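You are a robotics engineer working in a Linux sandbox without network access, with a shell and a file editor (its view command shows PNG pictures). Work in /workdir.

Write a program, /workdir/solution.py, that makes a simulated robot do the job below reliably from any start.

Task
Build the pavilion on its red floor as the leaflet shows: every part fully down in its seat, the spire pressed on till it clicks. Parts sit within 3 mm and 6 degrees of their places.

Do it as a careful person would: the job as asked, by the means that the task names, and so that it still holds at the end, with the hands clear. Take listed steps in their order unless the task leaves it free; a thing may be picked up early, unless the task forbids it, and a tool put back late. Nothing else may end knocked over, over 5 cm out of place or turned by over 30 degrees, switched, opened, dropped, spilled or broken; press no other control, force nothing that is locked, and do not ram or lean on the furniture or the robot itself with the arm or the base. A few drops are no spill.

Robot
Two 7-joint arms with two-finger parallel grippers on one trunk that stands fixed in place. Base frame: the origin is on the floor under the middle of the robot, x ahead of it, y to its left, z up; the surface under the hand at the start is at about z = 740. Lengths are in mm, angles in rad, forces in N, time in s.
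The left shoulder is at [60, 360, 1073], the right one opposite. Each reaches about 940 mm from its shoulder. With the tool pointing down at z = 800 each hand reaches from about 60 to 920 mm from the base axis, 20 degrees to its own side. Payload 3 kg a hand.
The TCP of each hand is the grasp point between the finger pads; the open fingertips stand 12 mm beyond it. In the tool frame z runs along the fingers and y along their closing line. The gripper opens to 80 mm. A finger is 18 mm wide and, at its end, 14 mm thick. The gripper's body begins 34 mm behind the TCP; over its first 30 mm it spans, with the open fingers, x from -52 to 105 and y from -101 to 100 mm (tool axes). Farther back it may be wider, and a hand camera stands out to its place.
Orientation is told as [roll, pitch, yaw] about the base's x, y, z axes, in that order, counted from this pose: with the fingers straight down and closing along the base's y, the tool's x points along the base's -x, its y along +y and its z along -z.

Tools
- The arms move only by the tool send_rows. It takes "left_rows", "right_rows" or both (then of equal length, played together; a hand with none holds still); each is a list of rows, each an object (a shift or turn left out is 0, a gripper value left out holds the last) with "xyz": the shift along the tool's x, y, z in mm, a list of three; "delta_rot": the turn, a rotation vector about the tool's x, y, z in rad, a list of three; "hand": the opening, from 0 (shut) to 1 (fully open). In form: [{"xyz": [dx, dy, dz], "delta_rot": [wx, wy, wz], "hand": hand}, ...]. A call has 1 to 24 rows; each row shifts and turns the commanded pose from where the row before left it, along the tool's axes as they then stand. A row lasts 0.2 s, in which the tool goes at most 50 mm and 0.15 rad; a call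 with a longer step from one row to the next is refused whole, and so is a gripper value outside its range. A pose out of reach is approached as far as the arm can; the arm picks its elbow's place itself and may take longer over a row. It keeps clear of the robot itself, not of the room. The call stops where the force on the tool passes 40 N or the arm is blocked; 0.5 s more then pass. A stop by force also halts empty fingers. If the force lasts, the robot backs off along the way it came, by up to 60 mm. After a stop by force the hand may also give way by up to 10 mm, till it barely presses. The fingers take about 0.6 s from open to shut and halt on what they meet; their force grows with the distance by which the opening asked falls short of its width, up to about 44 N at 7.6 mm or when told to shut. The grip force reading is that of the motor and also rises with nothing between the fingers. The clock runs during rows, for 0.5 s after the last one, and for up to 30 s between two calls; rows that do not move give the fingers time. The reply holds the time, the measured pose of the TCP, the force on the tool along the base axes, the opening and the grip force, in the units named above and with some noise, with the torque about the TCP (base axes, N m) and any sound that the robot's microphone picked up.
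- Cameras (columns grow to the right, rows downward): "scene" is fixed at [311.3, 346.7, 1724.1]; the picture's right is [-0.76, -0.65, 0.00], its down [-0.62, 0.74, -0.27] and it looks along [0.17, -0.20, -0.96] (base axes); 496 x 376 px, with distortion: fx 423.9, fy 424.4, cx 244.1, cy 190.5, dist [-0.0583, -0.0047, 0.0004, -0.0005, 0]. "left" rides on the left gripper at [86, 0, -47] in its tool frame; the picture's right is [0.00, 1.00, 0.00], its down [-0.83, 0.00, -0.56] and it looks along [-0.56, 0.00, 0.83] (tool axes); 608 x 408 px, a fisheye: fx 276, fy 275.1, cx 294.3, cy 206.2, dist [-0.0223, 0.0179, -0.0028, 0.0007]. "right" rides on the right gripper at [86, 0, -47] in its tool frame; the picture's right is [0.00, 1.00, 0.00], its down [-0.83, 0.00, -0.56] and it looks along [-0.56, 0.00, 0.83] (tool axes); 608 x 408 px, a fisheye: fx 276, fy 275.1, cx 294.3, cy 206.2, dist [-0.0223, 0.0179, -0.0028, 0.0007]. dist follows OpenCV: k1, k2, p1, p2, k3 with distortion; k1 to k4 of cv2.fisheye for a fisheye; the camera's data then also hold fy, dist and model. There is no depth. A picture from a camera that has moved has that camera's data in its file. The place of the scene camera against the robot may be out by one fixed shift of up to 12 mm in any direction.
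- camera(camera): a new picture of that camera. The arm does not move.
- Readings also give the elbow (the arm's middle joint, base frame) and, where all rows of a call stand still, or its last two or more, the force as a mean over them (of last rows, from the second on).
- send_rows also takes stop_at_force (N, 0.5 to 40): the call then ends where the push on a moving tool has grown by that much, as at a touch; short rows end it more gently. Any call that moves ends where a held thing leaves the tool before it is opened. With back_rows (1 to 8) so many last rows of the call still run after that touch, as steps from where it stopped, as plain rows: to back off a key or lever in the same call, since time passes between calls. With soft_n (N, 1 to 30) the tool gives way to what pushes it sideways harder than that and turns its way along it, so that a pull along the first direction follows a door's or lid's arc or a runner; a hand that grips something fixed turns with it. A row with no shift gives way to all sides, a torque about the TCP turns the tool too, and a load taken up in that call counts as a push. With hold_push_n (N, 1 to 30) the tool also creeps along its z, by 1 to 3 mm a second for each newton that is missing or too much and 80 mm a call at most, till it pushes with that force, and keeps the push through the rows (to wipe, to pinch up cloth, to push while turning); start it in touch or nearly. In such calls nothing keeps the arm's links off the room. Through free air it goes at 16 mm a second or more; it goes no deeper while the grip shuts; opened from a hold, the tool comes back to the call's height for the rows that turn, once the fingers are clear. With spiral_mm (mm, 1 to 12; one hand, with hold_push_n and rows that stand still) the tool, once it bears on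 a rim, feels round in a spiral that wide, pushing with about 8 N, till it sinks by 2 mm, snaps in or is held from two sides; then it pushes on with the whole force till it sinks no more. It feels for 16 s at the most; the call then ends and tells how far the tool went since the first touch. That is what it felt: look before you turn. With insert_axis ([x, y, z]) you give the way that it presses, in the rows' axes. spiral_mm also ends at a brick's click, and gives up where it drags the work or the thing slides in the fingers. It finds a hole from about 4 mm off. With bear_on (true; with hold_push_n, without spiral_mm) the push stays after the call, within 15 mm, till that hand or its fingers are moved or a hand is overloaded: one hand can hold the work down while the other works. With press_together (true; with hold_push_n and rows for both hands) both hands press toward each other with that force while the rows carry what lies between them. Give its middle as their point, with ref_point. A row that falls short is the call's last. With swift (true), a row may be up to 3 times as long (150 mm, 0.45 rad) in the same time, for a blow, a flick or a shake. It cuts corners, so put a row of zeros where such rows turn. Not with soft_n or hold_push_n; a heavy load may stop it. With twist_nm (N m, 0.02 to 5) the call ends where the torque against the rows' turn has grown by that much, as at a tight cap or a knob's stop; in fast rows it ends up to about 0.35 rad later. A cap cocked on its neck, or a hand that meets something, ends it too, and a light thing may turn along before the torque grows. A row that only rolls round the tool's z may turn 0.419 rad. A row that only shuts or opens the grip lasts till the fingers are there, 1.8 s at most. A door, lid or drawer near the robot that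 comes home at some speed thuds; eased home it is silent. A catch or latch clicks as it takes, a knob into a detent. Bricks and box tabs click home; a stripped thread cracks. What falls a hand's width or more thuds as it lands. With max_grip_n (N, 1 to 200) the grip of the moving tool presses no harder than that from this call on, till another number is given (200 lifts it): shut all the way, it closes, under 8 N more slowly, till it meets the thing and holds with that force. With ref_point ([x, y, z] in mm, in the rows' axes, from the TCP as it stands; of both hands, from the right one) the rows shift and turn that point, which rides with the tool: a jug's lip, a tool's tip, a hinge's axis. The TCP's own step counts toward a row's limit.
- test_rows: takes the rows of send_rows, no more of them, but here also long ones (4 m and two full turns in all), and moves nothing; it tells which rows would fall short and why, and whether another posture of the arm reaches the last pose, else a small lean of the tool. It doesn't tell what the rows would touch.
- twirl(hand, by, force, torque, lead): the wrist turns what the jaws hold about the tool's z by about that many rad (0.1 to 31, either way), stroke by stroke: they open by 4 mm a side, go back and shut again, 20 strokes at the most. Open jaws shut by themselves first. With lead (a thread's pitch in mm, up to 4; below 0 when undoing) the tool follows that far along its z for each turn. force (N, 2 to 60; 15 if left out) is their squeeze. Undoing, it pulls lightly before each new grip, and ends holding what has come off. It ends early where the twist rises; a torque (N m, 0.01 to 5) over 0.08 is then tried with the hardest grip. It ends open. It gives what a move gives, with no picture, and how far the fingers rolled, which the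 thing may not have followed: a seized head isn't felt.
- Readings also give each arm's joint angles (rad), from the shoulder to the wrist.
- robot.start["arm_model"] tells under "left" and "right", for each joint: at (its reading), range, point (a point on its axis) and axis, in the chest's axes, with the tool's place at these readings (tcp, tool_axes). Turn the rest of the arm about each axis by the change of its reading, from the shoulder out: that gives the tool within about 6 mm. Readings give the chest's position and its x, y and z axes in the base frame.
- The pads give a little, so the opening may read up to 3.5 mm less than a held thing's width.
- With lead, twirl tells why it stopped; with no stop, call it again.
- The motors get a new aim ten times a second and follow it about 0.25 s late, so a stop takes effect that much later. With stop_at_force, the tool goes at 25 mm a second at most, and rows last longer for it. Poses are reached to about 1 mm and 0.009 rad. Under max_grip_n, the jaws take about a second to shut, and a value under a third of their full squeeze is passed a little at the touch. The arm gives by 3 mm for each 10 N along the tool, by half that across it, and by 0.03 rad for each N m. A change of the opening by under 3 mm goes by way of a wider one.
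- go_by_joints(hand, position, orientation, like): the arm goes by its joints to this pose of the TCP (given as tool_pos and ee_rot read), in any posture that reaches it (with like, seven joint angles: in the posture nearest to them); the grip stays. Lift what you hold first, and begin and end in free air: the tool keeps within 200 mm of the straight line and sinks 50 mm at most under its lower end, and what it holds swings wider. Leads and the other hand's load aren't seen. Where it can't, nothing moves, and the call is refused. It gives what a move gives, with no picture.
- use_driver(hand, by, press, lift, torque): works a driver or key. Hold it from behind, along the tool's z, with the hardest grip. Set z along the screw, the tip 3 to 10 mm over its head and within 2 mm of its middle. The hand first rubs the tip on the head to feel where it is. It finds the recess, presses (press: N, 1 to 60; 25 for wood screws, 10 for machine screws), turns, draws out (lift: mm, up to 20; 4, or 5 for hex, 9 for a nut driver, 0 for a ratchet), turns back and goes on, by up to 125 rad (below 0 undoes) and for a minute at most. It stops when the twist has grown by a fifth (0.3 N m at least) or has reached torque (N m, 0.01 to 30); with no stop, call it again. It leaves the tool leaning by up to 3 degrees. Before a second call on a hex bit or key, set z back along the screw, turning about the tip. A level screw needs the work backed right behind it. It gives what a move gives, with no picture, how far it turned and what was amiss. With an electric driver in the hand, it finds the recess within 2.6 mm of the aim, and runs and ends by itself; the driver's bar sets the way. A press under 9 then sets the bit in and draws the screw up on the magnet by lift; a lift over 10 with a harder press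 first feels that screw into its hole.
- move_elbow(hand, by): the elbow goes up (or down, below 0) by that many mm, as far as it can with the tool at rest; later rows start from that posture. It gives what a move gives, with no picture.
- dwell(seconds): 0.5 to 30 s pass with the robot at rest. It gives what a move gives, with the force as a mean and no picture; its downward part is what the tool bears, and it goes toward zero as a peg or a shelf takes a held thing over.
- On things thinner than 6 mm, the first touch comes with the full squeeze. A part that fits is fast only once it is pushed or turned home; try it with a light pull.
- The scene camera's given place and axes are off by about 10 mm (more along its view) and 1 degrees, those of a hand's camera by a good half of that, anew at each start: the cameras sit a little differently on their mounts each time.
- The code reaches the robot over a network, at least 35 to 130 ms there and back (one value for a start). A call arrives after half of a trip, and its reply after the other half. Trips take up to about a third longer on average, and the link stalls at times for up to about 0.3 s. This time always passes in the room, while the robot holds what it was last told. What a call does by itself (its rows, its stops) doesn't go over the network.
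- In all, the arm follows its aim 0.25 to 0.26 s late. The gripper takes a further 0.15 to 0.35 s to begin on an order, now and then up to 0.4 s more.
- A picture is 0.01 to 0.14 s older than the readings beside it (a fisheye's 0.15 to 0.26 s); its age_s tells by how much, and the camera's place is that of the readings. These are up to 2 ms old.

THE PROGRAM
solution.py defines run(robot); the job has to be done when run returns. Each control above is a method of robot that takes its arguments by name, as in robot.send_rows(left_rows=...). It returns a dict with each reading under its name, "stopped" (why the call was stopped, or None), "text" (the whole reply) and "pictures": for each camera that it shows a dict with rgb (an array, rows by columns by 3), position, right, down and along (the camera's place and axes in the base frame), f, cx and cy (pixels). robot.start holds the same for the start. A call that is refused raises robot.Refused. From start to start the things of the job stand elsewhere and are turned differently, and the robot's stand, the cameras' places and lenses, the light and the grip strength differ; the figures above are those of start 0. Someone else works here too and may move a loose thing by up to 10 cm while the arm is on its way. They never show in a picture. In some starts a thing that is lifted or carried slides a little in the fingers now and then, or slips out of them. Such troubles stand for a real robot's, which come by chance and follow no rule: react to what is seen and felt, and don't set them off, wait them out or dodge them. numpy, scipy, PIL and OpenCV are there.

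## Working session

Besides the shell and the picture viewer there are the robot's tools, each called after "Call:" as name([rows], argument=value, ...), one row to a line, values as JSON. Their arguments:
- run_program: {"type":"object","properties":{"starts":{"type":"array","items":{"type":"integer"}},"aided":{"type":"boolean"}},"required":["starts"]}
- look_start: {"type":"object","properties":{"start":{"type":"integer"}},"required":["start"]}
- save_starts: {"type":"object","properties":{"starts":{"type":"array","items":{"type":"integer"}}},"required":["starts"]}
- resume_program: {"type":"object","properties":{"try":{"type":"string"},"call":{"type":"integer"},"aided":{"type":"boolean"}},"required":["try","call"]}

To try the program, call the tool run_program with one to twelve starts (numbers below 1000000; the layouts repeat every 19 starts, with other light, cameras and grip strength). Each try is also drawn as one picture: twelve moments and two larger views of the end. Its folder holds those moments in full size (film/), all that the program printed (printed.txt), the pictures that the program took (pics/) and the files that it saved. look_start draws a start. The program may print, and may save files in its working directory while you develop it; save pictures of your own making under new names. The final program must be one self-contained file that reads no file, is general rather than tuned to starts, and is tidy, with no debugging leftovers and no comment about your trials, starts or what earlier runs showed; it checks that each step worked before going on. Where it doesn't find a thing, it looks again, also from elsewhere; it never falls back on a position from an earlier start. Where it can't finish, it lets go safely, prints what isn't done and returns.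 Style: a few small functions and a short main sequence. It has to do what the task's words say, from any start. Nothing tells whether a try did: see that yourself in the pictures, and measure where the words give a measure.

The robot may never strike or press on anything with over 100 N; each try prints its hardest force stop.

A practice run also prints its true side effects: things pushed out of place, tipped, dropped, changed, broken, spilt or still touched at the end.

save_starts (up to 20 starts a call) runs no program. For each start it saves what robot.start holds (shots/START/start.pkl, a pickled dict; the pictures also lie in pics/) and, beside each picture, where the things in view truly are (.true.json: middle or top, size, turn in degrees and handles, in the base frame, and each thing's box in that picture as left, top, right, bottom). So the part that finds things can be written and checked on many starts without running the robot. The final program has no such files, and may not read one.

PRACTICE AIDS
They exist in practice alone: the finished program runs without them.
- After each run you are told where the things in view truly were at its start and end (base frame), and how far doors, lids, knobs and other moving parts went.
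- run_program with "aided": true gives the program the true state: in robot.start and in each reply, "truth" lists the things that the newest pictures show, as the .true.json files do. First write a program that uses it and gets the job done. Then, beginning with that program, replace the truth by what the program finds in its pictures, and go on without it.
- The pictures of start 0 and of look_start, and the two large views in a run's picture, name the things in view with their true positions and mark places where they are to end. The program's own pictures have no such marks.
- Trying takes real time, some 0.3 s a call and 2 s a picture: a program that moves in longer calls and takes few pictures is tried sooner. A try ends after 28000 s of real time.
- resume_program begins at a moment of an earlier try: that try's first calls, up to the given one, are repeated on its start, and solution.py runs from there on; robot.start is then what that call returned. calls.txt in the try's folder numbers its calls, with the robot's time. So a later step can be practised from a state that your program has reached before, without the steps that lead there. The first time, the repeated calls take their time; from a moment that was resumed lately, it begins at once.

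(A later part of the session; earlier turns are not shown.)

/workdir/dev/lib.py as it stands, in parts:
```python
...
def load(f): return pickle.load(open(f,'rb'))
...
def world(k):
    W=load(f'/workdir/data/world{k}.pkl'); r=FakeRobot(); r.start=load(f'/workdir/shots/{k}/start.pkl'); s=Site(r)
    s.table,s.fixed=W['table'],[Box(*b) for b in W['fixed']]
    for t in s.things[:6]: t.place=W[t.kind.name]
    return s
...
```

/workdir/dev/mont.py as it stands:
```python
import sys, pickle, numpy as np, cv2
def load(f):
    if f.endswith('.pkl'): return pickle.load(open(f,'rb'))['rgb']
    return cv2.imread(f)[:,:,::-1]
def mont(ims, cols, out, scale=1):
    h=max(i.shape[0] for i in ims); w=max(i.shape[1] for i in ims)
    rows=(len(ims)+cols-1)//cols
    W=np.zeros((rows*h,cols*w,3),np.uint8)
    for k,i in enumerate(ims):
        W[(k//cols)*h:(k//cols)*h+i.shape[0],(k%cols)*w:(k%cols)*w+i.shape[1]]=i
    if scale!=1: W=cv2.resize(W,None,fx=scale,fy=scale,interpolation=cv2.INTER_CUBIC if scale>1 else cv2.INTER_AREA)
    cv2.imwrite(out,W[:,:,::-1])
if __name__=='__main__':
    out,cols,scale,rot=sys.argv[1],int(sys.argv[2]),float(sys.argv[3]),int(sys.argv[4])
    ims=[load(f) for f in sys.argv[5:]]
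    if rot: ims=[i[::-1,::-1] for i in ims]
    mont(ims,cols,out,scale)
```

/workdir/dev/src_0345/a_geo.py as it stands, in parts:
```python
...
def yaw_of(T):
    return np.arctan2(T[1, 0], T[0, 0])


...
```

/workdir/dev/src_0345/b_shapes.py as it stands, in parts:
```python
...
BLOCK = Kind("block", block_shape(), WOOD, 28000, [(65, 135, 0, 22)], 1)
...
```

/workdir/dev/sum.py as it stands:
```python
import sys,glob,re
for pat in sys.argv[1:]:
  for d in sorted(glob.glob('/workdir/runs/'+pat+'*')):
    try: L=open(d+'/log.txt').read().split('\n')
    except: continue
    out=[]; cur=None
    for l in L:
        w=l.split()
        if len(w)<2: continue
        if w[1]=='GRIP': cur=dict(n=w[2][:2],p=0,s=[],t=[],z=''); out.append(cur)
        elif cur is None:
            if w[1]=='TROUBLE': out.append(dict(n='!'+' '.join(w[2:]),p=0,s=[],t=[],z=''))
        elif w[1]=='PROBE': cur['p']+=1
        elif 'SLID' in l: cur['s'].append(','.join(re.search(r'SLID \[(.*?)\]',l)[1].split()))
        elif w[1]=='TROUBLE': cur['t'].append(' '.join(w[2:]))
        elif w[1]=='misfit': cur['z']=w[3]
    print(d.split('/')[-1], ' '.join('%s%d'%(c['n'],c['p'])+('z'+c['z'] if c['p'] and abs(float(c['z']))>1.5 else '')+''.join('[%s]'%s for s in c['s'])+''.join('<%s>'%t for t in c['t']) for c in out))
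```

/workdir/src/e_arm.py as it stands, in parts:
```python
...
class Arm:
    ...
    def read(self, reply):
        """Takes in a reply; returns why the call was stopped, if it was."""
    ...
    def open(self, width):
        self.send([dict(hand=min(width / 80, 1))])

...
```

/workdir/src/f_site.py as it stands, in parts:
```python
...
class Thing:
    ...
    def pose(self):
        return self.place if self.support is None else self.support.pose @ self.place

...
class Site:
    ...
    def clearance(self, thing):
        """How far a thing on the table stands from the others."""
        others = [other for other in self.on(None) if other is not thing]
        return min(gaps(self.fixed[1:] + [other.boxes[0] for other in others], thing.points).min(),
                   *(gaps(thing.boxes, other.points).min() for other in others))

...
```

Call:
run_program(starts=[98,99,100,101,102,103,104,105,106,107,108,109])

```text
start 98: the program ran to its end; ended at 544 s after 317 calls; force stops 0; side effects: none; picture: runs/032_start98/film.png
truly, at the start (base frame, mm): pavilion floor middle [694.0, 172.0, 754.0], turned -87.0 degrees; foam pillar middle [575.0, 438.0, 811.0], turned -80.0 degrees; foam pillar middle [588.0, 367.0, 811.0], turned -80.0 degrees; foam pillar middle [683.0, 457.0, 811.0], turned -80.0 degrees; foam pillar middle [696.0, 386.0, 811.0], turned -80.0 degrees; foam railing middle [491.0, 423.0, 776.0], turned -80.0 degrees; foam railing middle [504.0, 352.0, 776.0], turned -80.0 degrees; flower urn middle [493.0, 24.0, 776.0], turned 44.0 degrees; pavilion roof middle [696.0, -68.0, 763.0], turned -115.0 degrees; onion dome middle [564.0, 231.0, 770.0], turned -88.0 degrees; spire middle [555.0, 128.0, 758.0],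 turned -40.0 degrees; drying block middle [581.0, 402.0, 751.0], turned -80.0 degrees; leaf pair middle [472.0, -300.0, 746.0], turned -96.0 degrees; foam ladybird middle [557.0, -285.0, 749.0], turned -90.0 degrees
truly, at the end (base frame, mm): pavilion floor middle [694.0, 172.0, 754.0], turned -88.0 degrees; foam pillar middle [748.0, 121.0, 816.0], turned -88.0 degrees; foam pillar middle [640.0, 221.0, 816.0], turned -88.0 degrees; foam pillar middle [744.0, 225.0, 816.0], turned 92.0 degrees; foam pillar middle [644.0, 118.0, 816.0], turned -88.0 degrees; foam railing middle [693.0, 223.0, 781.0], turned -88.0 degrees; foam railing middle [696.0, 119.0, 781.0], turned -88.0 degrees; flower urn middle [694.0, 172.0, 789.0], turned 46.0 degrees; pavilion roof middle [694.0, 171.0, 891.0], turned -88.0 degrees; onion dome middle [694.0, 171.0, 932.0], turned -175.0 degrees; spire middle [694.0, 171.0, 970.0], turned -38.0 degrees; leaflet middle [947.0, 146.0, 873.0], turned -92.0 degrees; drying block middle [581.0, 403.0, 751.0], turned -80.0 degrees; leaf pair middle [472.0, -300.0, 746.0], turned -96.0 degrees; clock stalk middle [555.0, -500.0, 787.0], turned -90.0 degrees; seed disc middle [557.0, -375.0, 746.0], turned -90.0 degrees
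The pavilion is built.
END 544.0 316

start 99: the program ran to its end; ended at 585 s after 331 calls; force stops 0; side effects: none; picture: runs/032_start99/film.png
truly, at the start (base frame, mm): pavilion floor middle [705.0, 204.0, 754.0], turned -80.0 degrees; foam pillar middle [696.0, 448.0, 811.0], turned -83.0 degrees; foam pillar middle [705.0, 377.0, 811.0], turned -83.0 degrees; foam pillar middle [806.0, 462.0, 811.0], turned -83.0 degrees; foam pillar middle [814.0, 390.0, 811.0], turned -83.0 degrees; foam railing middle [612.0, 438.0, 776.0], turned -83.0 degrees; foam railing middle [621.0, 367.0, 776.0], turned -83.0 degrees; flower urn middle [569.0, 141.0, 776.0], turned 104.0 degrees; pavilion roof middle [773.0, -32.0, 763.0], turned 49.0 degrees; onion dome middle [595.0, -197.0, 770.0], turned 177.0 degrees; spire middle [632.0, -16.0, 758.0], turned 140.0 degrees; foam ladybird middle [607.0, -285.0, 749.0], turned -90.0 degrees; leaf pair middle [522.0, -300.0, 746.0], turned -96.0 degrees; drying block middle [701.0, 413.0, 751.0], turned -83.0 degrees; large petal ring middle [752.0, -290.0, 745.0], turned -82.0 degrees; seed disc middle [607.0, -375.0, 746.0], turned -90.0 degrees
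truly, at the end (base frame, mm): pavilion floor middle [704.0, 193.0, 754.0], turned -80.0 degrees; foam pillar middle [765.0, 151.0, 816.0], turned 10.0 degrees; foam pillar middle [644.0, 235.0, 816.0], turned -80.0 degrees; foam pillar middle [747.0, 254.0, 816.0], turned 100.0 degrees; foam pillar middle [662.0, 133.0, 816.0], turned -79.0 degrees; foam railing middle [695.0, 244.0, 781.0], turned 100.0 degrees; foam railing middle [714.0, 142.0, 781.0], turned -80.0 degrees; flower urn middle [705.0, 193.0, 789.0], turned 100.0 degrees; pavilion roof middle [705.0, 194.0, 891.0], turned 10.0 degrees; onion dome middle [705.0, 195.0, 932.0], turned -127.0 degrees; spire middle [705.0, 195.0, 970.0], turned 135.0 degrees; drying block middle [701.0, 413.0, 751.0], turned -83.0 degrees; leaflet middle [1006.0, 77.0, 873.0], turned -90.0 degrees
The pavilion is built.
END 585.3 331

start 100: the program ran to its end; ended at 623 s after 336 calls; force stops 0; side effects: none; picture: runs/032_start100/film.png
truly, at the start (base frame, mm): pavilion floor middle [711.0, 162.0, 754.0], turned 78.0 degrees; foam pillar middle [697.0, 441.0, 811.0], turned -100.0 degrees; foam pillar middle [684.0, 370.0, 811.0], turned -100.0 degrees; foam pillar middle [805.0, 421.0, 811.0], turned -100.0 degrees; foam pillar middle [792.0, 350.0, 811.0], turned -100.0 degrees; foam railing middle [613.0, 456.0, 776.0], turned -100.0 degrees; foam railing middle [600.0, 385.0, 776.0], turned -100.0 degrees; flower urn middle [567.0, -158.0, 776.0], turned -122.0 degrees; pavilion roof middle [750.0, -56.0, 763.0], turned -143.0 degrees; onion dome middle [582.0, -23.0, 770.0], turned -89.0 degrees; spire middle [501.0, 150.0, 758.0], turned 169.0 degrees; drying block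 middle [690.0, 405.0, 751.0], turned -100.0 degrees; foam ladybird middle [607.0, -285.0, 749.0], turned -90.0 degrees; leaf pair middle [522.0, -300.0, 746.0], turned -96.0 degrees
truly, at the end (base frame, mm): pavilion floor middle [710.0, 162.0, 754.0], turned 78.0 degrees; foam pillar middle [772.0, 202.0, 816.0], turned -103.0 degrees; foam pillar middle [648.0, 122.0, 816.0], turned -102.0 degrees; foam pillar middle [749.0, 99.0, 816.0], turned -102.0 degrees; foam pillar middle [670.0, 223.0, 816.0], turned -103.0 degrees; foam railing middle [721.0, 213.0, 781.0], turned 77.0 degrees; foam railing middle [698.0, 111.0, 781.0], turned -102.0 degrees; flower urn middle [710.0, 162.0, 789.0], turned -119.0 degrees; pavilion roof middle [710.0, 162.0, 891.0], turned -102.0 degrees; onion dome middle [710.0, 162.0, 932.0], turned -57.0 degrees; spire middle [710.0, 162.0, 970.0], turned 172.0 degrees; drying block middle [688.0, 392.0, 751.0], turned -97.0 degrees; leaflet middle [1023.0, 262.0, 873.0], turned -87.0 degrees
The pavilion is built.
END 622.6 336

start 101: the program ran to its end; ended at 678 s after 362 calls; force stops 0; side effects: none; picture: runs/032_start101/film.png
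truly, at the start (base frame, mm): pavilion floor middle [630.0, 171.0, 754.0], turned -92.0 degrees; foam pillar middle [655.0, 397.0, 811.0], turned -102.0 degrees; foam pillar middle [640.0, 326.0, 811.0], turned -102.0 degrees; foam pillar middle [762.0, 374.0, 811.0], turned -102.0 degrees; foam pillar middle [748.0, 304.0, 811.0], turned -102.0 degrees; foam railing middle [572.0, 414.0, 776.0], turned -102.0 degrees; foam railing middle [557.0, 344.0, 776.0], turned -102.0 degrees; flower urn middle [445.0, 313.0, 776.0], turned -11.0 degrees; pavilion roof middle [746.0, -25.0, 763.0], turned -103.0 degrees; onion dome middle [472.0, 93.0, 770.0], turned 135.0 degrees; spire middle [586.0, -3.0, 758.0], turned 83.0 degrees; foam ladybird middle [557.0, -285.0, 749.0], turned -90.0 degrees; large petal ring middle [702.0, -290.0, 745.0], turned -82.0 degrees; drying block middle [647.0, 362.0, 751.0], turned -102.0 degrees; leaf pair middle [472.0, -300.0, 746.0], turned -96.0 degrees; seed disc middle [557.0, -375.0, 746.0], turned -90.0 degrees
truly, at the end (base frame, mm): pavilion floor middle [632.0, 159.0, 754.0], turned -92.0 degrees; foam pillar middle [685.0, 209.0, 816.0], turned -92.0 degrees; foam pillar middle [578.0, 108.0, 816.0], turned -93.0 degrees; foam pillar middle [682.0, 105.0, 816.0], turned -91.0 degrees; foam pillar middle [581.0, 212.0, 816.0], turned -91.0 degrees; foam railing middle [634.0, 211.0, 781.0], turned -92.0 degrees; foam railing middle [630.0, 107.0, 781.0], turned 88.0 degrees; flower urn middle [632.0, 158.0, 789.0], turned -14.0 degrees; pavilion roof middle [632.0, 159.0, 891.0], turned -92.0 degrees; onion dome middle [632.0, 159.0, 932.0], turned 164.0 degrees; spire middle [632.0, 159.0, 970.0], turned 82.0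 degrees; drying block middle [649.0, 375.0, 751.0], turned -105.0 degrees; leaflet middle [961.0, 152.0, 873.0], turned -94.0 degrees; leaf pair middle [472.0, -300.0, 746.0], turned -96.0 degrees; clock stalk middle [555.0, -500.0, 787.0], turned -90.0 degrees; seed disc middle [557.0, -375.0, 746.0], turned -90.0 degrees
The pavilion is built.
END 678.0 362

start 102: the program ran to its end; ended at 569 s after 314 calls; force stops 0; side effects: none; picture: runs/032_start102/film.png
truly, at the start (base frame, mm): pavilion floor middle [638.0, 259.0, 754.0], turned 19.0 degrees; foam pillar middle [529.0, 509.0, 811.0], turned -101.0 degrees; foam pillar middle [515.0, 439.0, 811.0], turned -101.0 degrees; foam pillar middle [637.0, 488.0, 811.0], turned -101.0 degrees; foam pillar middle [623.0, 417.0, 811.0], turned -101.0 degrees; foam railing middle [446.0, 526.0, 776.0], turned -101.0 degrees; foam railing middle [431.0, 455.0, 776.0], turned -101.0 degrees; flower urn middle [416.0, 257.0, 776.0], turned -36.0 degrees; pavilion roof middle [552.0, 49.0, 763.0], turned -71.0 degrees; onion dome middle [396.0, 62.0, 770.0], turned 92.0 degrees; spire middle [495.0, 253.0, 758.0], turned -140.0 degrees; drying block middle [522.0, 474.0, 751.0], turned -101.0 degrees; leaf pair middle [422.0, -200.0, 746.0], turned -96.0 degrees; foam ladybird middle [507.0, -185.0, 749.0], turned -90.0 degrees
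truly, at the end (base frame, mm): pavilion floor middle [636.0, 261.0, 754.0], turned 18.0 degrees; foam pillar middle [702.0, 228.0, 816.0], turned -72.0 degrees; foam pillar middle [570.0, 294.0, 816.0], turned -72.0 degrees; foam pillar middle [603.0, 195.0, 816.0], turned -72.0 degrees; foam pillar middle [669.0, 327.0, 816.0], turned -72.0 degrees; foam railing middle [685.0, 278.0, 781.0], turned -162.0 degrees; foam railing middle [586.0, 246.0, 781.0], turned 18.0 degrees; flower urn middle [635.0, 261.0, 789.0], turned -33.0 degrees; pavilion roof middle [636.0, 261.0, 891.0], turned -72.0 degrees; onion dome middle [635.0, 260.0, 932.0], turned 67.0 degrees; spire middle [635.0, 260.0, 970.0], turned -136.0 degrees; leaflet middle [899.0, 339.0, 873.0], turned -93.0 degrees; drying block middle [522.0, 474.0, 751.0], turned -101.0 degrees; clock stalk middle [505.0, -400.0, 787.0], turned -90.0 degrees
The pavilion is built.
END 568.9 314

start 103: the program ran to its end; ended at 718 s after 375 calls; force stops 0; side effects: none; picture: runs/032_start103/film.png
truly, at the start (base frame, mm): pavilion floor middle [548.0, 227.0, 754.0], turned -93.0 degrees; foam pillar middle [520.0, 514.0, 811.0], turned -82.0 degrees; foam pillar middle [530.0, 443.0, 811.0], turned -82.0 degrees; foam pillar middle [629.0, 530.0, 811.0], turned -82.0 degrees; foam pillar middle [639.0, 458.0, 811.0], turned -82.0 degrees; foam railing middle [436.0, 502.0, 776.0], turned -82.0 degrees; foam railing middle [446.0, 430.0, 776.0], turned -82.0 degrees; flower urn middle [408.0, 326.0, 776.0], turned 114.0 degrees; pavilion roof middle [724.0, -8.0, 763.0], turned 171.0 degrees; onion dome middle [458.0, 17.0, 770.0], turned 115.0 degrees; spire middle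 [623.0, 114.0, 758.0], turned 58.0 degrees; large petal ring middle [652.0, -240.0, 745.0], turned -82.0 degrees; foam ladybird middle [507.0, -235.0, 749.0], turned -90.0 degrees; drying block middle [525.0, 478.0, 751.0], turned -82.0 degrees; leaflet middle [925.0, 188.0, 873.0], turned -89.0 degrees; leaf pair middle [422.0, -250.0, 746.0], turned -96.0 degrees
truly, at the end (base frame, mm): pavilion floor middle [549.0, 226.0, 754.0], turned -93.0 degrees; foam pillar middle [598.0, 171.0, 816.0], turned -4.0 degrees; foam pillar middle [500.0, 281.0, 816.0], turned -94.0 degrees; foam pillar middle [604.0, 275.0, 816.0], turned -4.0 degrees; foam pillar middle [494.0, 177.0, 816.0], turned -94.0 degrees; foam railing middle [553.0, 278.0, 781.0], turned -93.0 degrees; foam railing middle [546.0, 174.0, 781.0], turned -94.0 degrees; flower urn middle [550.0, 226.0, 789.0], turned 111.0 degrees; pavilion roof middle [550.0, 226.0, 891.0], turned 176.0 degrees; onion dome middle [550.0, 225.0, 932.0], turned 156.0 degrees; spire middle [550.0, 225.0, 970.0], turned 175.0 degrees; drying block middle [525.0, 464.0, 751.0], turned -78.0 degrees; clock stalk middle [505.0, -450.0, 787.0], turned -90.0 degrees; seed disc middle [507.0, -325.0, 746.0], turned -90.0 degrees; leaf pair middle [422.0, -250.0, 746.0], turned -96.0 degrees
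The pavilion is built.
END 717.5 375

start 104: the program ran to its end; ended at 740 s after 388 calls; force stops 0; side effects: none; picture: runs/032_start104/film.png
truly, at the start (base frame, mm): pavilion floor middle [657.0, 228.0, 754.0], turned 147.0 degrees; foam pillar middle [710.0, 492.0, 811.0], turned -97.0 degrees; foam pillar middle [700.0, 421.0, 811.0], turned -97.0 degrees; foam pillar middle [819.0, 478.0, 811.0], turned -97.0 degrees; foam pillar middle [809.0, 407.0, 811.0], turned -97.0 degrees; foam railing middle [625.0, 503.0, 776.0], turned -97.0 degrees; foam railing middle [616.0, 432.0, 776.0], turned -97.0 degrees; flower urn middle [819.0, 271.0, 776.0], turned 36.0 degrees; pavilion roof middle [723.0, 18.0, 763.0], turned -83.0 degrees; onion dome middle [563.0, 20.0, 770.0], turned 102.0 degrees; spire middle [495.0, -96.0, 758.0], turned -168.0 degrees; drying block middle [705.0, 456.0, 751.0], turned -97.0 degrees; leaf pair middle [522.0, -250.0, 746.0], turned -96.0 degrees; foam ladybird middle [607.0, -235.0, 749.0], turned -90.0 degrees; seed disc middle [607.0, -325.0, 746.0], turned -90.0 degrees; large petal ring middle [752.0, -240.0, 745.0], turned -82.0 degrees
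truly, at the end (base frame, mm): pavilion floor middle [658.0, 229.0, 754.0], turned 147.0 degrees; foam pillar middle [642.0, 300.0, 816.0], turned -123.0 degrees; foam pillar middle [673.0, 157.0, 816.0], turned -123.0 degrees; foam pillar middle [730.0, 244.0, 816.0], turned -123.0 degrees; foam pillar middle [586.0, 213.0, 816.0], turned -123.0 degrees; flower urn middle [658.0, 228.0, 789.0], turned 40.0 degrees; pavilion roof middle [658.0, 228.0, 891.0], turned -33.0 degrees; onion dome middle [658.0, 228.0, 932.0], turned 114.0 degrees; spire middle [658.0, 228.0, 970.0], turned -155.0 degrees; drying block middle [703.0, 435.0, 751.0], turned -94.0 degrees; leaflet middle [981.0, 153.0, 873.0], turned -93.0 degrees
Trouble: the arm was stopped on its way
Trouble: the roof is not where it was
The pavilion is built.
END 739.8 388

start 105: the program ran to its end; ended at 543 s after 327 calls; force stops 0; side effects: none; picture: runs/032_start105/film.png
truly, at the start (base frame, mm): pavilion floor middle [605.0, 190.0, 754.0], turned -72.0 degrees; foam pillar middle [607.0, 454.0, 811.0], turned -80.0 degrees; foam pillar middle [619.0, 383.0, 811.0], turned -80.0 degrees; foam pillar middle [716.0, 473.0, 811.0], turned -80.0 degrees; foam pillar middle [728.0, 402.0, 811.0], turned -80.0 degrees; foam railing middle [524.0, 440.0, 776.0], turned -80.0 degrees; foam railing middle [536.0, 369.0, 776.0], turned -80.0 degrees; flower urn middle [433.0, 57.0, 776.0], turned 99.0 degrees; pavilion roof middle [576.0, -77.0, 763.0], turned -23.0 degrees; onion dome middle [432.0, 263.0, 770.0], turned -4.0 degrees; spire middle [707.0, 57.0, 758.0], turned -15.0 degrees; drying block middle [613.0, 419.0, 751.0], turned -80.0 degrees; foam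 ladybird middle [507.0, -285.0, 749.0], turned -90.0 degrees; leaf pair middle [422.0, -300.0, 746.0], turned -96.0 degrees; large petal ring middle [652.0, -290.0, 745.0], turned -82.0 degrees; leaflet middle [876.0, 151.0, 873.0], turned -91.0 degrees
truly, at the end (base frame, mm): pavilion floor middle [610.0, 190.0, 754.0], turned -72.0 degrees; foam pillar middle [676.0, 157.0, 816.0], turned 18.0 degrees; foam pillar middle [544.0, 224.0, 816.0], turned -72.0 degrees; foam pillar middle [643.0, 256.0, 816.0], turned 108.0 degrees; foam pillar middle [577.0, 125.0, 816.0], turned -72.0 degrees; foam railing middle [594.0, 240.0, 781.0], turned -72.0 degrees; foam railing middle [627.0, 141.0, 781.0], turned -72.0 degrees; flower urn middle [610.0, 190.0, 789.0], turned 98.0 degrees; pavilion roof middle [611.0, 190.0, 891.0], turned -72.0 degrees; onion dome middle [612.0, 190.0, 932.0], turned -15.0 degrees; spire middle [612.0, 190.0, 970.0], turned -12.0 degrees; leaflet middle [876.0, 151.0, 873.0], turned -91.0 degrees; drying block middle [613.0, 419.0, 751.0], turned -80.0 degrees; clock stalk middle [505.0, -500.0, 787.0], turned -90.0 degrees; leaf pair middle [422.0, -300.0, 746.0], turned -96.0 degrees; seed disc middle [507.0, -375.0, 746.0], turned -90.0 degrees
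The pavilion is built.
END 543.2 327

start 106: the program ran to its end; ended at 550 s after 308 calls; force stops 0; side effects: none; picture: runs/032_start106/film.png
truly, at the start (base frame, mm): pavilion floor middle [454.0, 179.0, 754.0], turned 177.0 degrees; foam pillar middle [464.0, 402.0, 811.0], turned -83.0 degrees; foam pillar middle [473.0, 330.0, 811.0], turned -83.0 degrees; foam pillar middle [574.0, 415.0, 811.0], turned -83.0 degrees; foam pillar middle [582.0, 344.0, 811.0], turned -83.0 degrees; foam railing middle [380.0, 392.0, 776.0], turned -83.0 degrees; foam railing middle [389.0, 320.0, 776.0], turned -83.0 degrees; flower urn middle [364.0, -175.0, 776.0], turned 146.0 degrees; pavilion roof middle [552.0, -43.0, 763.0], turned 28.0 degrees; onion dome middle [624.0, 142.0, 770.0], turned 96.0 degrees; spire middle [341.0, -54.0, 758.0], turned 153.0 degrees; drying block middle [469.0, 366.0, 751.0], turned -83.0 degrees; leaflet middle [835.0, 189.0, 873.0], turned -95.0 degrees
truly, at the end (base frame, mm): pavilion floor middle [454.0, 178.0, 754.0], turned 177.0 degrees; foam pillar middle [509.0, 227.0, 816.0], turned 176.0 degrees; foam pillar middle [399.0, 130.0, 816.0], turned -94.0 degrees; foam pillar middle [405.0, 234.0, 816.0], turned -94.0 degrees; foam pillar middle [503.0, 123.0, 816.0], turned -93.0 degrees; foam railing middle [402.0, 181.0, 781.0], turned 176.0 degrees; foam railing middle [505.0, 175.0, 781.0], turned -4.0 degrees; flower urn middle [454.0, 178.0, 789.0], turned 127.0 degrees; pavilion roof middle [454.0, 178.0, 891.0], turned -3.0 degrees; onion dome middle [455.0, 178.0, 932.0], turned 122.0 degrees; spire middle [455.0, 178.0, 970.0], turned 164.0 degrees; drying block middle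 [469.0, 366.0, 751.0], turned -83.0 degrees; clock stalk middle [455.0, -500.0, 787.0], turned -90.0 degrees; seed disc middle [457.0, -375.0, 746.0], turned -90.0 degrees; leaf pair middle [372.0, -300.0, 746.0], turned -96.0 degrees; foam ladybird middle [457.0, -285.0, 749.0], turned -90.0 degrees
The pavilion is built.
END 550.2 308

start 107: the program ran to its end; ended at 646 s after 356 calls; force stops 0; side effects: none; picture: runs/032_start107/film.png
truly, at the start (base frame, mm): pavilion floor middle [571.0, 147.0, 754.0], turned -99.0 degrees; foam pillar middle [505.0, 407.0, 811.0], turned -109.0 degrees; foam pillar middle [482.0, 339.0, 811.0], turned -109.0 degrees; foam pillar middle [609.0, 372.0, 811.0], turned -109.0 degrees; foam pillar middle [587.0, 304.0, 811.0], turned -109.0 degrees; foam railing middle [425.0, 434.0, 776.0], turned -109.0 degrees; foam railing middle [402.0, 366.0, 776.0], turned -109.0 degrees; flower urn middle [462.0, -30.0, 776.0], turned 120.0 degrees; pavilion roof middle [698.0, -72.0, 763.0], turned 152.0 degrees; onion dome middle [391.0, 75.0, 770.0], turned 53.0 degrees; spire middle [422.0, 182.0, 758.0], turned -43.0 degrees; drying block middle [494.0, 373.0, 751.0], turned -109.0 degrees; foam ladybird middle [457.0, -285.0, 749.0], turned -90.0 degrees; large petal ring middle [602.0, -290.0, 745.0], turned -82.0 degrees; leaf pair middle [372.0, -300.0, 746.0], turned -96.0 degrees; seed disc middle [457.0, -375.0, 746.0], turned -90.0 degrees
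truly, at the end (base frame, mm): pavilion floor middle [567.0, 128.0, 754.0], turned -98.0 degrees; foam pillar middle [626.0, 172.0, 816.0], turned -8.0 degrees; foam pillar middle [508.0, 84.0, 816.0], turned -99.0 degrees; foam pillar middle [611.0, 69.0, 816.0], turned -98.0 degrees; foam pillar middle [523.0, 187.0, 816.0], turned -97.0 degrees; foam railing middle [575.0, 179.0, 781.0], turned -99.0 degrees; foam railing middle [559.0, 76.0, 781.0], turned -99.0 degrees; flower urn middle [567.0, 128.0, 789.0], turned 138.0 degrees; pavilion roof middle [567.0, 129.0, 891.0], turned 172.0 degrees; onion dome middle [567.0, 129.0, 932.0], turned 89.0 degrees; spire middle [567.0, 129.0, 970.0], turned -35.0 degrees; clock stalk middle [455.0, -500.0, 787.0], turned -90.0 degrees; leaflet middle [821.0, 283.0, 873.0], turned -97.0 degrees; seed disc middle [457.0, -375.0, 746.0], turned -90.0 degrees; leaf pair middle [372.0, -300.0, 746.0], turned -96.0 degrees; drying block middle [494.0, 373.0, 751.0], turned -109.0 degrees
The pavilion is built.
END 645.6 356

start 108: the program ran to its end; ended at 635 s after 351 calls; force stops 0; side effects: none; picture: runs/032_start108/film.png
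truly, at the start (base frame, mm): pavilion floor middle [556.0, 235.0, 754.0], turned -72.0 degrees; foam pillar middle [569.0, 464.0, 811.0], turned -91.0 degrees; foam pillar middle [568.0, 393.0, 811.0], turned -91.0 degrees; foam pillar middle [679.0, 462.0, 811.0], turned -91.0 degrees; foam pillar middle [678.0, 390.0, 811.0], turned -91.0 degrees; foam railing middle [484.0, 466.0, 776.0], turned -91.0 degrees; foam railing middle [483.0, 394.0, 776.0], turned -91.0 degrees; flower urn middle [346.0, 51.0, 776.0], turned 168.0 degrees; pavilion roof middle [483.0, -61.0, 763.0], turned -82.0 degrees; onion dome middle [391.0, 163.0, 770.0], turned -32.0 degrees; spire middle [617.0, -33.0, 758.0], turned 156.0 degrees; drying block middle [569.0, 429.0, 751.0], turned -91.0 degrees; foam ladybird middle [457.0, -285.0, 749.0], turned -90.0 degrees; large petal ring middle [602.0, -290.0, 745.0], turned -82.0 degrees; leaf pair middle [372.0, -300.0, 746.0], turned -96.0 degrees; seed disc middle [457.0, -375.0, 746.0], turned -90.0 degrees
truly, at the end (base frame, mm): pavilion floor middle [550.0, 224.0, 754.0], turned -73.0 degrees; foam pillar middle [585.0, 289.0, 816.0], turned 106.0 degrees; foam pillar middle [516.0, 159.0, 816.0], turned -73.0 degrees; foam pillar middle [615.0, 189.0, 816.0], turned 17.0 degrees; foam pillar middle [486.0, 258.0, 816.0], turned -73.0 degrees; foam railing middle [536.0, 274.0, 781.0], turned -73.0 degrees; foam railing middle [565.0, 175.0, 781.0], turned 107.0 degrees; flower urn middle [550.0, 224.0, 789.0], turned 170.0 degrees; pavilion roof middle [551.0, 224.0, 891.0], turned -73.0 degrees; onion dome middle [552.0, 223.0, 932.0], turned -75.0 degrees; spire middle [552.0, 223.0, 970.0], turned 159.0 degrees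; drying block middle [574.0, 406.0, 751.0], turned -87.0 degrees; clock stalk middle [455.0, -500.0, 787.0], turned -90.0 degrees; seed disc middle [457.0, -375.0, 746.0], turned -90.0 degrees; leaf pair middle [372.0, -300.0, 746.0], turned -96.0 degrees; leaflet middle [875.0, 236.0, 873.0], turned -91.0 degrees
The pavilion is built.
END 635.0 351

start 109: the program ran to its end; ended at 594 s after 328 calls; force stops 0; side effects: none; picture: runs/032_start109/film.png
truly, at the start (base frame, mm): pavilion floor middle [754.0, 181.0, 754.0], turned -180.0 degrees; foam pillar middle [588.0, 437.0, 811.0], turned -81.0 degrees; foam pillar middle [599.0, 365.0, 811.0], turned -81.0 degrees; foam pillar middle [697.0, 453.0, 811.0], turned -81.0 degrees; foam pillar middle [708.0, 382.0, 811.0], turned -81.0 degrees; foam railing middle [504.0, 424.0, 776.0], turned -81.0 degrees; foam railing middle [515.0, 353.0, 776.0], turned -81.0 degrees; flower urn middle [549.0, -219.0, 776.0], turned 89.0 degrees; pavilion roof middle [569.0, -14.0, 763.0], turned -28.0 degrees; onion dome middle [536.0, 249.0, 770.0], turned -17.0 degrees; spire middle [617.0, -156.0, 758.0], turned -44.0 degrees; drying block middle [594.0, 401.0, 751.0], turned -81.0 degrees; leaf pair middle [472.0, -300.0, 746.0], turned -96.0 degrees; foam ladybird middle [557.0, -285.0, 749.0], turned -90.0 degrees
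truly, at the end (base frame, mm): pavilion floor middle [745.0, 182.0, 754.0], turned -180.0 degrees; foam pillar middle [797.0, 234.0, 816.0], turned -90.0 degrees; foam pillar middle [692.0, 130.0, 816.0], turned -90.0 degrees; foam pillar middle [693.0, 234.0, 816.0], turned 179.0 degrees; foam pillar middle [797.0, 131.0, 816.0], turned -89.0 degrees; foam railing middle [692.0, 182.0, 781.0], turned 0.0 degrees; foam railing middle [797.0, 183.0, 781.0], turned -180.0 degrees; flower urn middle [744.0, 183.0, 789.0], turned 89.0 degrees; pavilion roof middle [745.0, 183.0, 891.0], turned 0.0 degrees; onion dome middle [746.0, 183.0, 932.0], turned 14.0 degrees; spire middle [746.0, 183.0, 970.0], turned -43.0 degrees; leaflet middle [952.0, 191.0, 873.0], turned -90.0 degrees; drying block middle [594.0, 401.0, 751.0], turned -81.0 degrees; leaf pair middle [472.0, -300.0, 746.0], turned -96.0 degrees; clock stalk middle [555.0, -500.0, 787.0], turned -90.0 degrees
The pavilion is built.
END 593.5 328
```

```bash
cd /workdir; python3 dev/sum.py 032; grep -n -B14 -A12 "arm was stopped" runs/032_start104/log.txt | cut -c1-170; grep "GRIP\|ROOM" runs/032_start104/log.txt; grep "spot floor" runs/032_start105/log.txt | awk '{printf "%s ", $0; print ""}' | sed 's/ d \[.*\] \[/ [/' | paste - - - | cut -c1-170
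```

```text
032_start100 ur1 ra0 ra1 ra1 pi1 pi1 pi1 pi1 ro1 do1 sp1
032_start101 ur1 ra0 ur0 ra1 ra1 pi1 pi1 pi1 pi1 ro1 do1 sp1
032_start102 ur1 ra1 ra1 pi1 pi1 pi1 pi1 ro1 do1 sp1
032_start103 ur2 ra0 ra1 ra1 sp0 pi1 pi1 pi1 pi1 ro1 do1 sp1
032_start104 ur0<the arm was stopped on its way> ur1 ra0 ra1 ra1[0.6,-0.1,7.4] pi1 pi1 pi1 pi1 ro0<the roof is not where it was> ro1 do1 sp1
032_start105 ur1 ra2 ra2 pi1 pi1 pi2 pi1 ro1 do1 sp1
032_start106 ur1 ra1 ra1 pi1 pi1 pi1 pi1 ro1 do1 sp1
032_start107 ur1 ur0 ra1 ra2 pi2 pi1 pi2 pi2 ro1 do1 sp1
032_start108 ur1 ur0 ra0 ra1 ra2 pi1 pi1 pi1 pi1 ro1 do1 sp1
032_start109 ur1 ur0 ra1 ra1 pi1 pi1 pi1 pi1 ro1 do1 sp1
032_start98 ur1 ra1 ra1 pi2 pi1 pi1 pi1 ro1 do1 sp1
032_start99 ur1 ur0 ra1 ra1 pi1 pi1 pi1 pi1 ro1 do1 sp1
12-  40 find urn True [820.4 270.3 740.0|0.0 0.0 0.0]
13-  40 find roof True [722.9 18.0 740.0|0.0 0.0 7.6]
14-  40 find dome True [563.4 19.8 740.0|0.0 0.0 0.0]
15-  40 find spire True [495.4 -96.4 740.0|0.0 0.0 0.0]
16-  40 GRIP urn 0.1 at [820.4 270.3 740. ] tilt 0 h [ 0.  0. 47.] 36 True yaw,pitch [-30.   0.  -0.]
17-  74   swing [820.4 270.3 874. ] err 0.5
18-  74   v9 spot urn 0.85 d [-0.8  0.1  0.   0.   0.   0. ] [819.6 270.4 740. ]
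19-  77   v10 spot urn 0.93 d [ 0.2 -0.1  0.   0.   0.   0. ] [819.9 270.3 740. ]
20-  81   v11 spot urn 0.90 d [-0.   0.1  0.   0.   0.   0. ] [819.8 270.4 740. ]
21-  85   closed 35.1 [0.4 0.3 0.4]
22-  85   v12 spot urn 0.92 d [0.5 0.5 0.  0.  0.  0. ] [820.3 271.  740. ]
23-  88   v13 held urn
24-  93   REPLY the held thing left the tool; the  [] F [-0.6 -0.5  0.4] w 9.7
25-  93   swing [657.  227.5 865. ] err 20.6
26:  93 TROUBLE the arm was stopped on its way
27- 103   swing [ 480.  300. 1080.] err 0.4
28- 107   swing [ 480.  100. 1080.] err 1.2
29- 110   swing [ 480. -100. 1080.] err 0.4
30- 115   swing [ 560.  330. 1050.] err 0.9
31- 115 find floor True [657.3 227.6 740.0|0.0 0.0 147.4]
32- 115 find block True [705.1 455.9 740.0|-0.0 -0.0 -97.4]
33- 115 find roof True [722.9 18.0 740.0|0.0 0.0 7.6]
34- 123   swing [548.7 -33.3 899.8] err 0.5
35- 127   swing [508.4  19.7 899.8] err 0.4
36- 127 find dome True [563.3 19.8 740.0|0.0 0.0 -1.8]
37- 127 find spire True [495.4 -96.4 740.0|0.0 0.0 0.0]
38- 127   spots [[807.0, 269.0, 766.0], [778.0, 256.0, 810.0]]
  40 GRIP urn 0.1 at [820.4 270.3 740. ] tilt 0 h [ 0.  0. 47.] 36 True yaw,pitch [-30.   0.  -0.]
 146 GRIP urn 0.1 at [810.4 268.2 740. ] tilt 0 h [ 0.  0. 47.] 36 True yaw,pitch [45.  0.  0.]
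 198 ROOM [('block', array([ -0., -28.,   0.]))]
 198 GRIP railing 0.1 at [616.1 431.2 748. ] tilt 0 h [ 0. -0. 47.] 10 True yaw,pitch [-7.4  0.  -0. ]
 262 ROOM []
 262 GRIP railing 0.9 at [615.1 404.  748. ] tilt 0 h [ 0.  0. 47.] 10 True yaw,pitch [-3.3 -0.   0. ]
 302 ROOM []
 302 GRIP railing 0.9 at [620.2 475.2 748. ] tilt 0 h [ 0.  0. 47.] 10 True yaw,pitch [-3.5 -0.   0. ]
 340 GRIP pillar 0.1 at [810.5 391.4 748. ] tilt 0 h [ 0.  0. 98.] 24 True yaw,pitch [-138.5   -0.     0. ]
 391 GRIP pillar 0.1 at [700.7 398.2 748. ] tilt 0 h [ 0. -0. 98.] 24 True yaw,pitch [41.5 -0.   0. ]
 436 GRIP pillar 0.0 at [814.9 463.3 748. ] tilt 0 h [ 0.  0. 98.] 24 True yaw,pitch [-48.5  -0.    0. ]
 479 GRIP pillar 0.0 at [705.1 470.  748. ] tilt 0 h [ 0. -0. 98.] 24 True yaw,pitch [-48.5  -0.    0. ]
 521 GRIP roof 0.1 at [722.9  18.1 740. ] tilt 0 h [ 0.  0. 29.] 52 True yaw,pitch [-172.4   -0.     0. ]
 594 GRIP roof 0.8 at [780.6 -11.2 740. ] tilt 0 h [ 0.  0. 29.] 52 True yaw,pitch [142.   11.5   0. ]
 648 GRIP dome 0.6 at [563.4  19.7 740. ] tilt 0 h [-1.1 -1.1 22.2] 54 True yaw,pitch [-134.3   34.4    0. ]
 690 GRIP spire 0.9 at [495.4 -96.5 740. ] tilt 0 h [ 0.   0.  15.5] 18 True yaw,pitch [135.  -0.   0.]
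  98   v16 spot floor 0.91 [605.3 190.3 740. ] 	 102   v17 spot floor 0.87 [605.5 190.2 740. ] 	 104   v18 spot floor 0.87 [605.5 190.3 740. ] 
 112   v19 spot floor 0.95 [605.  190.7 740. ] 	 141   v25 spot floor 0.90 [604.8 190.8 740. ] 	 144   v26 spot floor 0.90 [604.6 190.8 740. ] 
 146   v27 spot floor 0.90 [605.  190.7 740. ] 	 150   v28 spot floor 0.89 [605.8 190.9 740. ] 	 158   v29 spot floor 0.89 [606.4 190.8 740. ] 
 186   v35 spot floor 0.99 [606.2 190.8 740. ] 	 189   v36 spot floor 0.94 [606.6 190.8 740. ] 	 191   v37 spot floor 0.93 [606.9 190.7 740. ] 
 195   v38 spot floor 0.93 [607.5 190.7 740. ] 	 203   v39 spot floor 0.95 [608.  190.7 740. ] 	 233   v45 spot floor 0.97 [608.  190.6 740. ] 
 236   v46 spot floor 0.98 [607.9 190.7 740. ] 	 239   v47 spot floor 0.96 [608.1 190.9 740. ] 	 248   v48 spot floor 0.92 [607.8 190.7 740. ] 
 283   v54 spot floor 0.86 [608.1 190.4 740. ] 	 286   v55 spot floor 0.84 [608.1 190.4 740. ] 	 289   v56 spot floor 0.81 [608.3 190.8 740. ] 
 298   v57 spot floor 0.89 [609.1 191.  740. ] 	 334   v63 spot floor 0.83 [608.9 190.5 740. ] 	 337   v64 spot floor 0.82 [609.  190.6 740. ] 
 340   v65 spot floor 0.80 [609.2 190.6 740. ] 	 345   v66 spot floor 0.82 [609.5 190.1 740. ] 	 355   v67 spot floor 0.84 [610.  189.8 740. ] 
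 390   v73 spot floor 0.83 [610.5 190.5 740. ] 	 393   v74 spot floor 0.79 [610.4 190.1 740. ] 	 395   v75 spot floor 0.80 [610.8 190.1 740. ] 
 404   v76 spot floor 0.77 [611.2 190.7 740. ] 	 449   v85 spot floor 0.62 [609.9 190.4 740. ] 	
```

View /workdir/runs/032_start104/film.png

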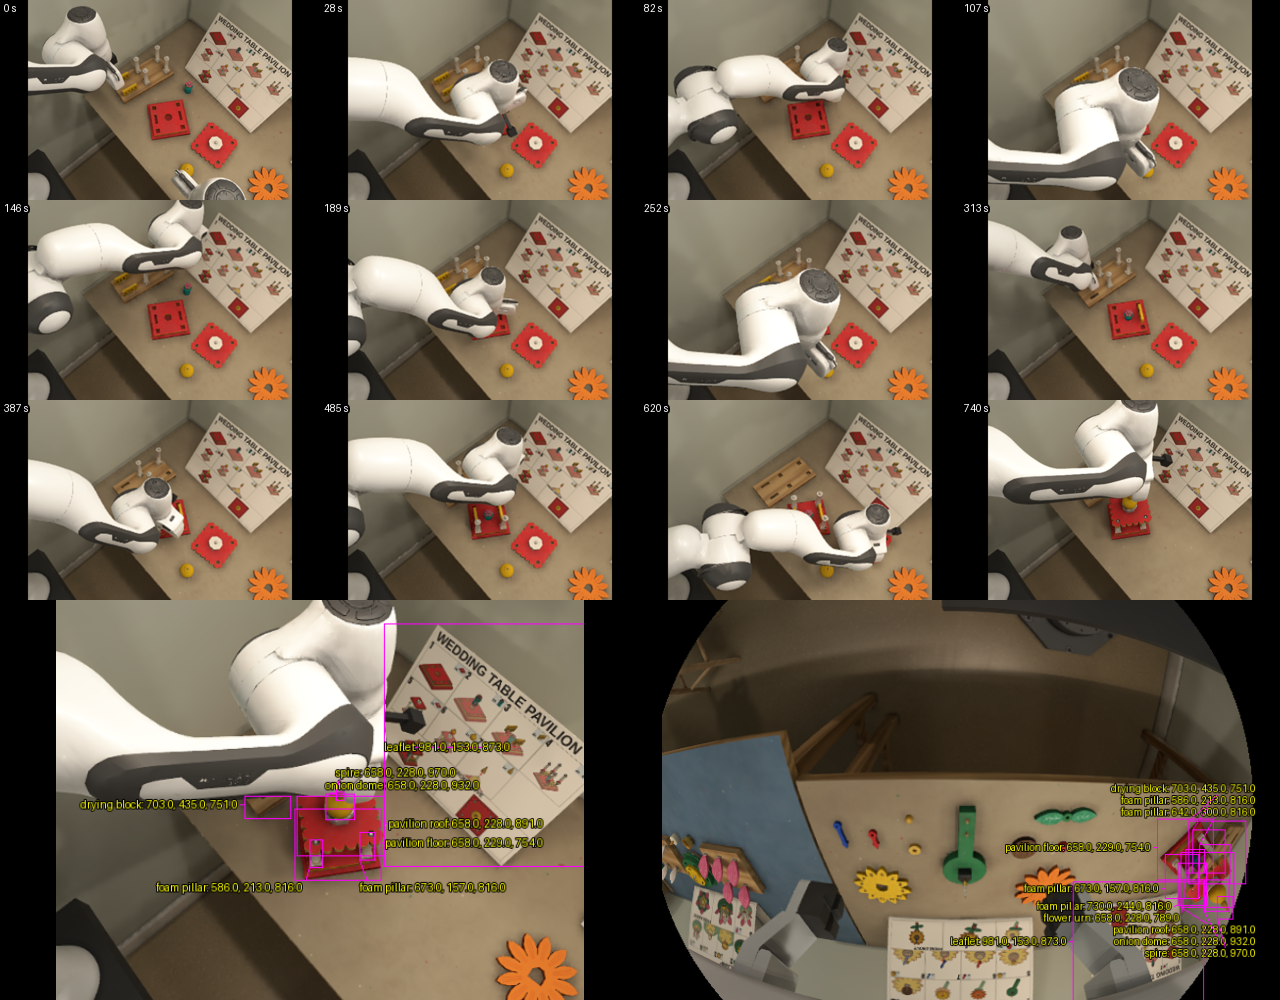

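```bash
cd /workdir && head -c 1500 dev/t28.py; echo; echo ------; head -c 1200 dev/t23.py; echo; cat > /tmp/p.py <<'E'
exec(open('/workdir/dev/lib.py').read())
import json
for k in range(19):
    s=world(k); J=[]
    for f in glob.glob(f'/workdir/shots/{k}/pics/*.true.json')+glob.glob(f'/workdir/shots/{k}/*.true.json'):
        d=json.load(open(f)); J+=d if isinstance(d,list) else d.get('things',[])
    if k==0: print(J[0])
    off=None
    for t in J:
        m=t.get('middle')
        ref={'foam ladybird':(457,-285),'leaf pair':(372,-300),'large petal ring':(602,-290),'seed disc':(457,-375)}.get(t['name'])
        if ref and m: off=np.round(np.array(m[:2])-ref)
    o=off if off is not None else np.zeros(2)
    print(k,off,' '.join('%s(%.0f,%.0f%s)'%(t.kind.name[:2],*(t.pose[:2,3]-o),',%.0f'%np.degrees(yaw_of(t.pose)) if t.kind is BLOCK else '') for t in s.things[:6]),'cl',[round(s.clearance(t)) for t in s.things[:6]],'wall %.0f'%(s.fixed[1].pose[1,3]-520-o[1]),'leaf',[(b.pose[:2,3]-o).round().tolist() for b in s.fixed[2:]])
E
python3 /tmp/p.py
```

```text
exec(open('/workdir/dev/lib.py').read())
for run in sys.argv[1:]:
    s=site_of(rv(run,9)); 
    if run=='026_start59': s=site_of(rv(run,14)); s.things[2].place=upright(461,137,740)
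    V=[rv(run,n) for n in range(1,5)]
    for v in V: v.rgb=v.pic['rgb']/(255*np.float32(s.arm.tint)); v.mount=s.arm.mount
    out=[]
    for t in s.things[:6]:
        fam=[o for o in s.things if o.base is t]; shape=Shape()
        for o in fam: shape.add(o.kind.shape,inv(t.pose)@o.pose)
        C=candidates(V,t.kind,shape,s.table,s.hiders(*fam)); O=s.obstacles(*fam)
        good=[f for T,f in C if distance(T,t.pose)<6 and (t.kind.turns!=1 or T[:3,0]@t.pose[:3,0]>0)]
        bad=[f for T,f in C if distance(T,t.pose)>=6 and gaps(O,carry(T,[(0,0,10)])).min()>0]
        out.append('%s %.2f/%.2f'%(t.kind.name[:2],max(good,default=0),max(bad,default=0)))
    print(run[4:],' '.join(out),flush=True)

------
exec(open('/workdir/dev/lib.py').read())
run=sys.argv[1]
txt=open(glob.glob('/workdir/runs/'+run+'*')[0]+'/printed.txt').read()
rows=re.findall(r'(\w+) (\[.*?\]) (\S+) (\S+) \[.*?\] views from (\d+)',txt)
S=[rv(run,n) for n in (31,32,33,34)]; site=site_of(S[0])
for name,c,yaw,tilt,n in rows:
    kind=KINDS[name]; c=np.array(eval(c)); t0=time.time(); part=[t for t in site.things if t.kind is kind and t.pose[0,3]>2000][0]
    area=PLAN[cKDTree(np.linspace(part.first[:2,3],c[:2],20)).query(PLAN)[0]<130]
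    points = np.array([np.c_[area, np.full(len(area), site.table + z)] for z in range(5, 200, 5)]).swapaxes(0, 1)
    spots=colour_spots(site,S,part,points); t1=time.time()
    print(name,c,yaw,tilt,'spots',[s.round().astype(int).tolist() for s in spots],'%.0fs'%(t1-t0))
    if not spots: continue
    s=min(spots,key=lambda s:np.linalg.norm(s-c)); V=[rv(run,int(n)+k) for k in range(3)]
    for fn in (standing_fits,toppled_fits):
        T,f=max(fn(site,V,part,s),key=FIT,default=(np.eye(4),0)); print('   ',carry(T,(0,0,kind.height/2)),'tilt %.0f head %.0f yaw %.0f fit %.2f %.0fs'%(np.degrees(tilt_of(T)),np.degrees(np.arctan2(T[1,2],T[0,2])),np.degrees(yaw_of(T)),f,time.time()-t1),flush=
{'name': 'pavilion floor', 'centre': [445.0, 219.0, 754.0], 'size': [160.0, 160.0, 28.0], 'yaw': -13.0, 'tilt': 0, 'foot_top_z': [740.0, 768.0], 'box': [184, 180, 280, 276]}
0 None fl(445,219) bl(557,416,-90) ur(609,89) ro(409,16) do(403,-127) sp(563,-62) cl [43, 43, 93, 40, 40, 77] wall 529 leaf [[848.0, -536.0], [838.0, 224.0]]
1 None fl(657,223) bl(623,435,-97) ur(460,260) ro(765,-31) do(557,54) sp(575,-13) cl [27, 27, 71, 34, 36, 36] wall 580 leaf [[950.0, -467.0], [934.0, 290.0]]
2 None fl(649,234) bl(613,472,-123) ur(461,137) ro(720,19) do(501,7) sp(560,72) cl [25, 25, 93, 0, 54, 54] wall 628 leaf [[947.0, -419.0], [902.0, 294.0]]
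3 None fl(694,171) bl(581,402,-80) ur(493,23) ro(696,-68) do(564,230) sp(554,128) cl [22, 59, 96, 40, 22, 53] wall 529 leaf [[950.0, -515.0], [952.0, 143.0]]
4 None fl(705,204) bl(701,412,-83) ur(569,142) ro(772,-32) do(594,-196) sp(632,-16) cl [49, 56, 49, 27, 139, 30] wall 529 leaf [[1001.0, -560.0], [1010.0, 76.0]]
5 None fl(711,162) bl(690,405,-100) ur(567,-158) ro(749,-56) do(581,-23) sp(500,149) cl [16, 56, 95, 16, 38, 114] wall 529 leaf [[998.0, -521.0], [1027.0, 262.0]]
6 None fl(630,171) bl(647,362,-102) ur(445,313) ro(745,-24) do(472,93) sp(586,-3) cl [21, 32, 42, 19, 51, 74] wall 529 leaf [[950.0, -560.0], [964.0, 149.0]]
7 None fl(637,260) bl(521,474,-101) ur(416,257) ro(551,49) do(396,62) sp(494,253) cl [14, 36, 54, 14, 40, 49] wall 628 leaf [[899.0, -416.0], [901.0, 335.0]]
8 None fl(549,227) bl(525,478,-82) ur(408,325) ro(724,-8) do(458,17) sp(623,114) cl [20, 38, 50, 18, 110, 20] wall 580 leaf [[896.0, -467.0], [927.0, 190.0]]
9 None fl(657,228) bl(704,456,-97) ur(819,270) ro(722,18) do(563,20) sp(494,-96) cl [27, 56, 39, 27, 56, 101] wall 577 leaf [[998.0, -464.0], [982.0, 154.0]]
10 None fl(606,190) bl(613,419,-80) ur(433,58) ro(576,-77) do(432,263) sp(707,58) cl [51, 20, 92, 68, 51, 57] wall 529 leaf [[899.0, -554.0], [878.0, 151.0]]
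11 None fl(453,179) bl(468,366,-83) ur(363,-175) ro(550,-43) do(623,142) sp(341,-53) cl [26, 26, 99, 55, 66, 99] wall 529 leaf [[842.0, -518.0], [833.0, 190.0]]
12 None fl(572,147) bl(494,372,-108) ur(462,-30) ro(698,-72) do(392,75) sp(423,182) cl [36, 44, 85, 36, 64, 64] wall 526 leaf [[845.0, -518.0], [821.0, 281.0]]
13 None fl(556,235) bl(569,427,-91) ur(346,51) ro(483,-61) do(391,162) sp(617,-34) cl [27, 27, 52, 51, 74, 51] wall 529 leaf [[848.0, -521.0], [875.0, 229.0]]
14 None fl(754,181) bl(593,401,-81) ur(549,-219) ro(569,-14) do(536,248) sp(617,-156) cl [18, 52, 68, 32, 52, 32] wall 529 leaf [[947.0, -518.0], [953.0, 190.0]]
15 None fl(718,249) bl(617,474,-90) ur(539,227) ro(672,-34) do(546,140) sp(468,246) cl [40, 54, 46, 74, 46, 49] wall 577 leaf [[950.0, -539.0], [963.0, 199.0]]
16 None fl(722,189) bl(639,414,-83) ur(507,-173) ro(674,-41) do(517,239) sp(508,-77) cl [31, 54, 71, 32, 70, 71] wall 529 leaf [[950.0, -530.0], [958.0, 78.0]]
17 None fl(671,247) bl(684,450,-82) ur(523,18) ro(797,-39) do(500,227) sp(673,-26) cl [37, 37, 131, 30, 61, 30] wall 580 leaf [[1001.0, -554.0], [1007.0, 259.0]]
18 None fl(513,171) bl(492,375,-84) ur(356,-147) ro(665,-83) do(451,-68) sp(422,48) cl [39, 39, 83, 57, 83, 51] wall 529 leaf [[845.0, -533.0], [838.0, 273.0]]
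```

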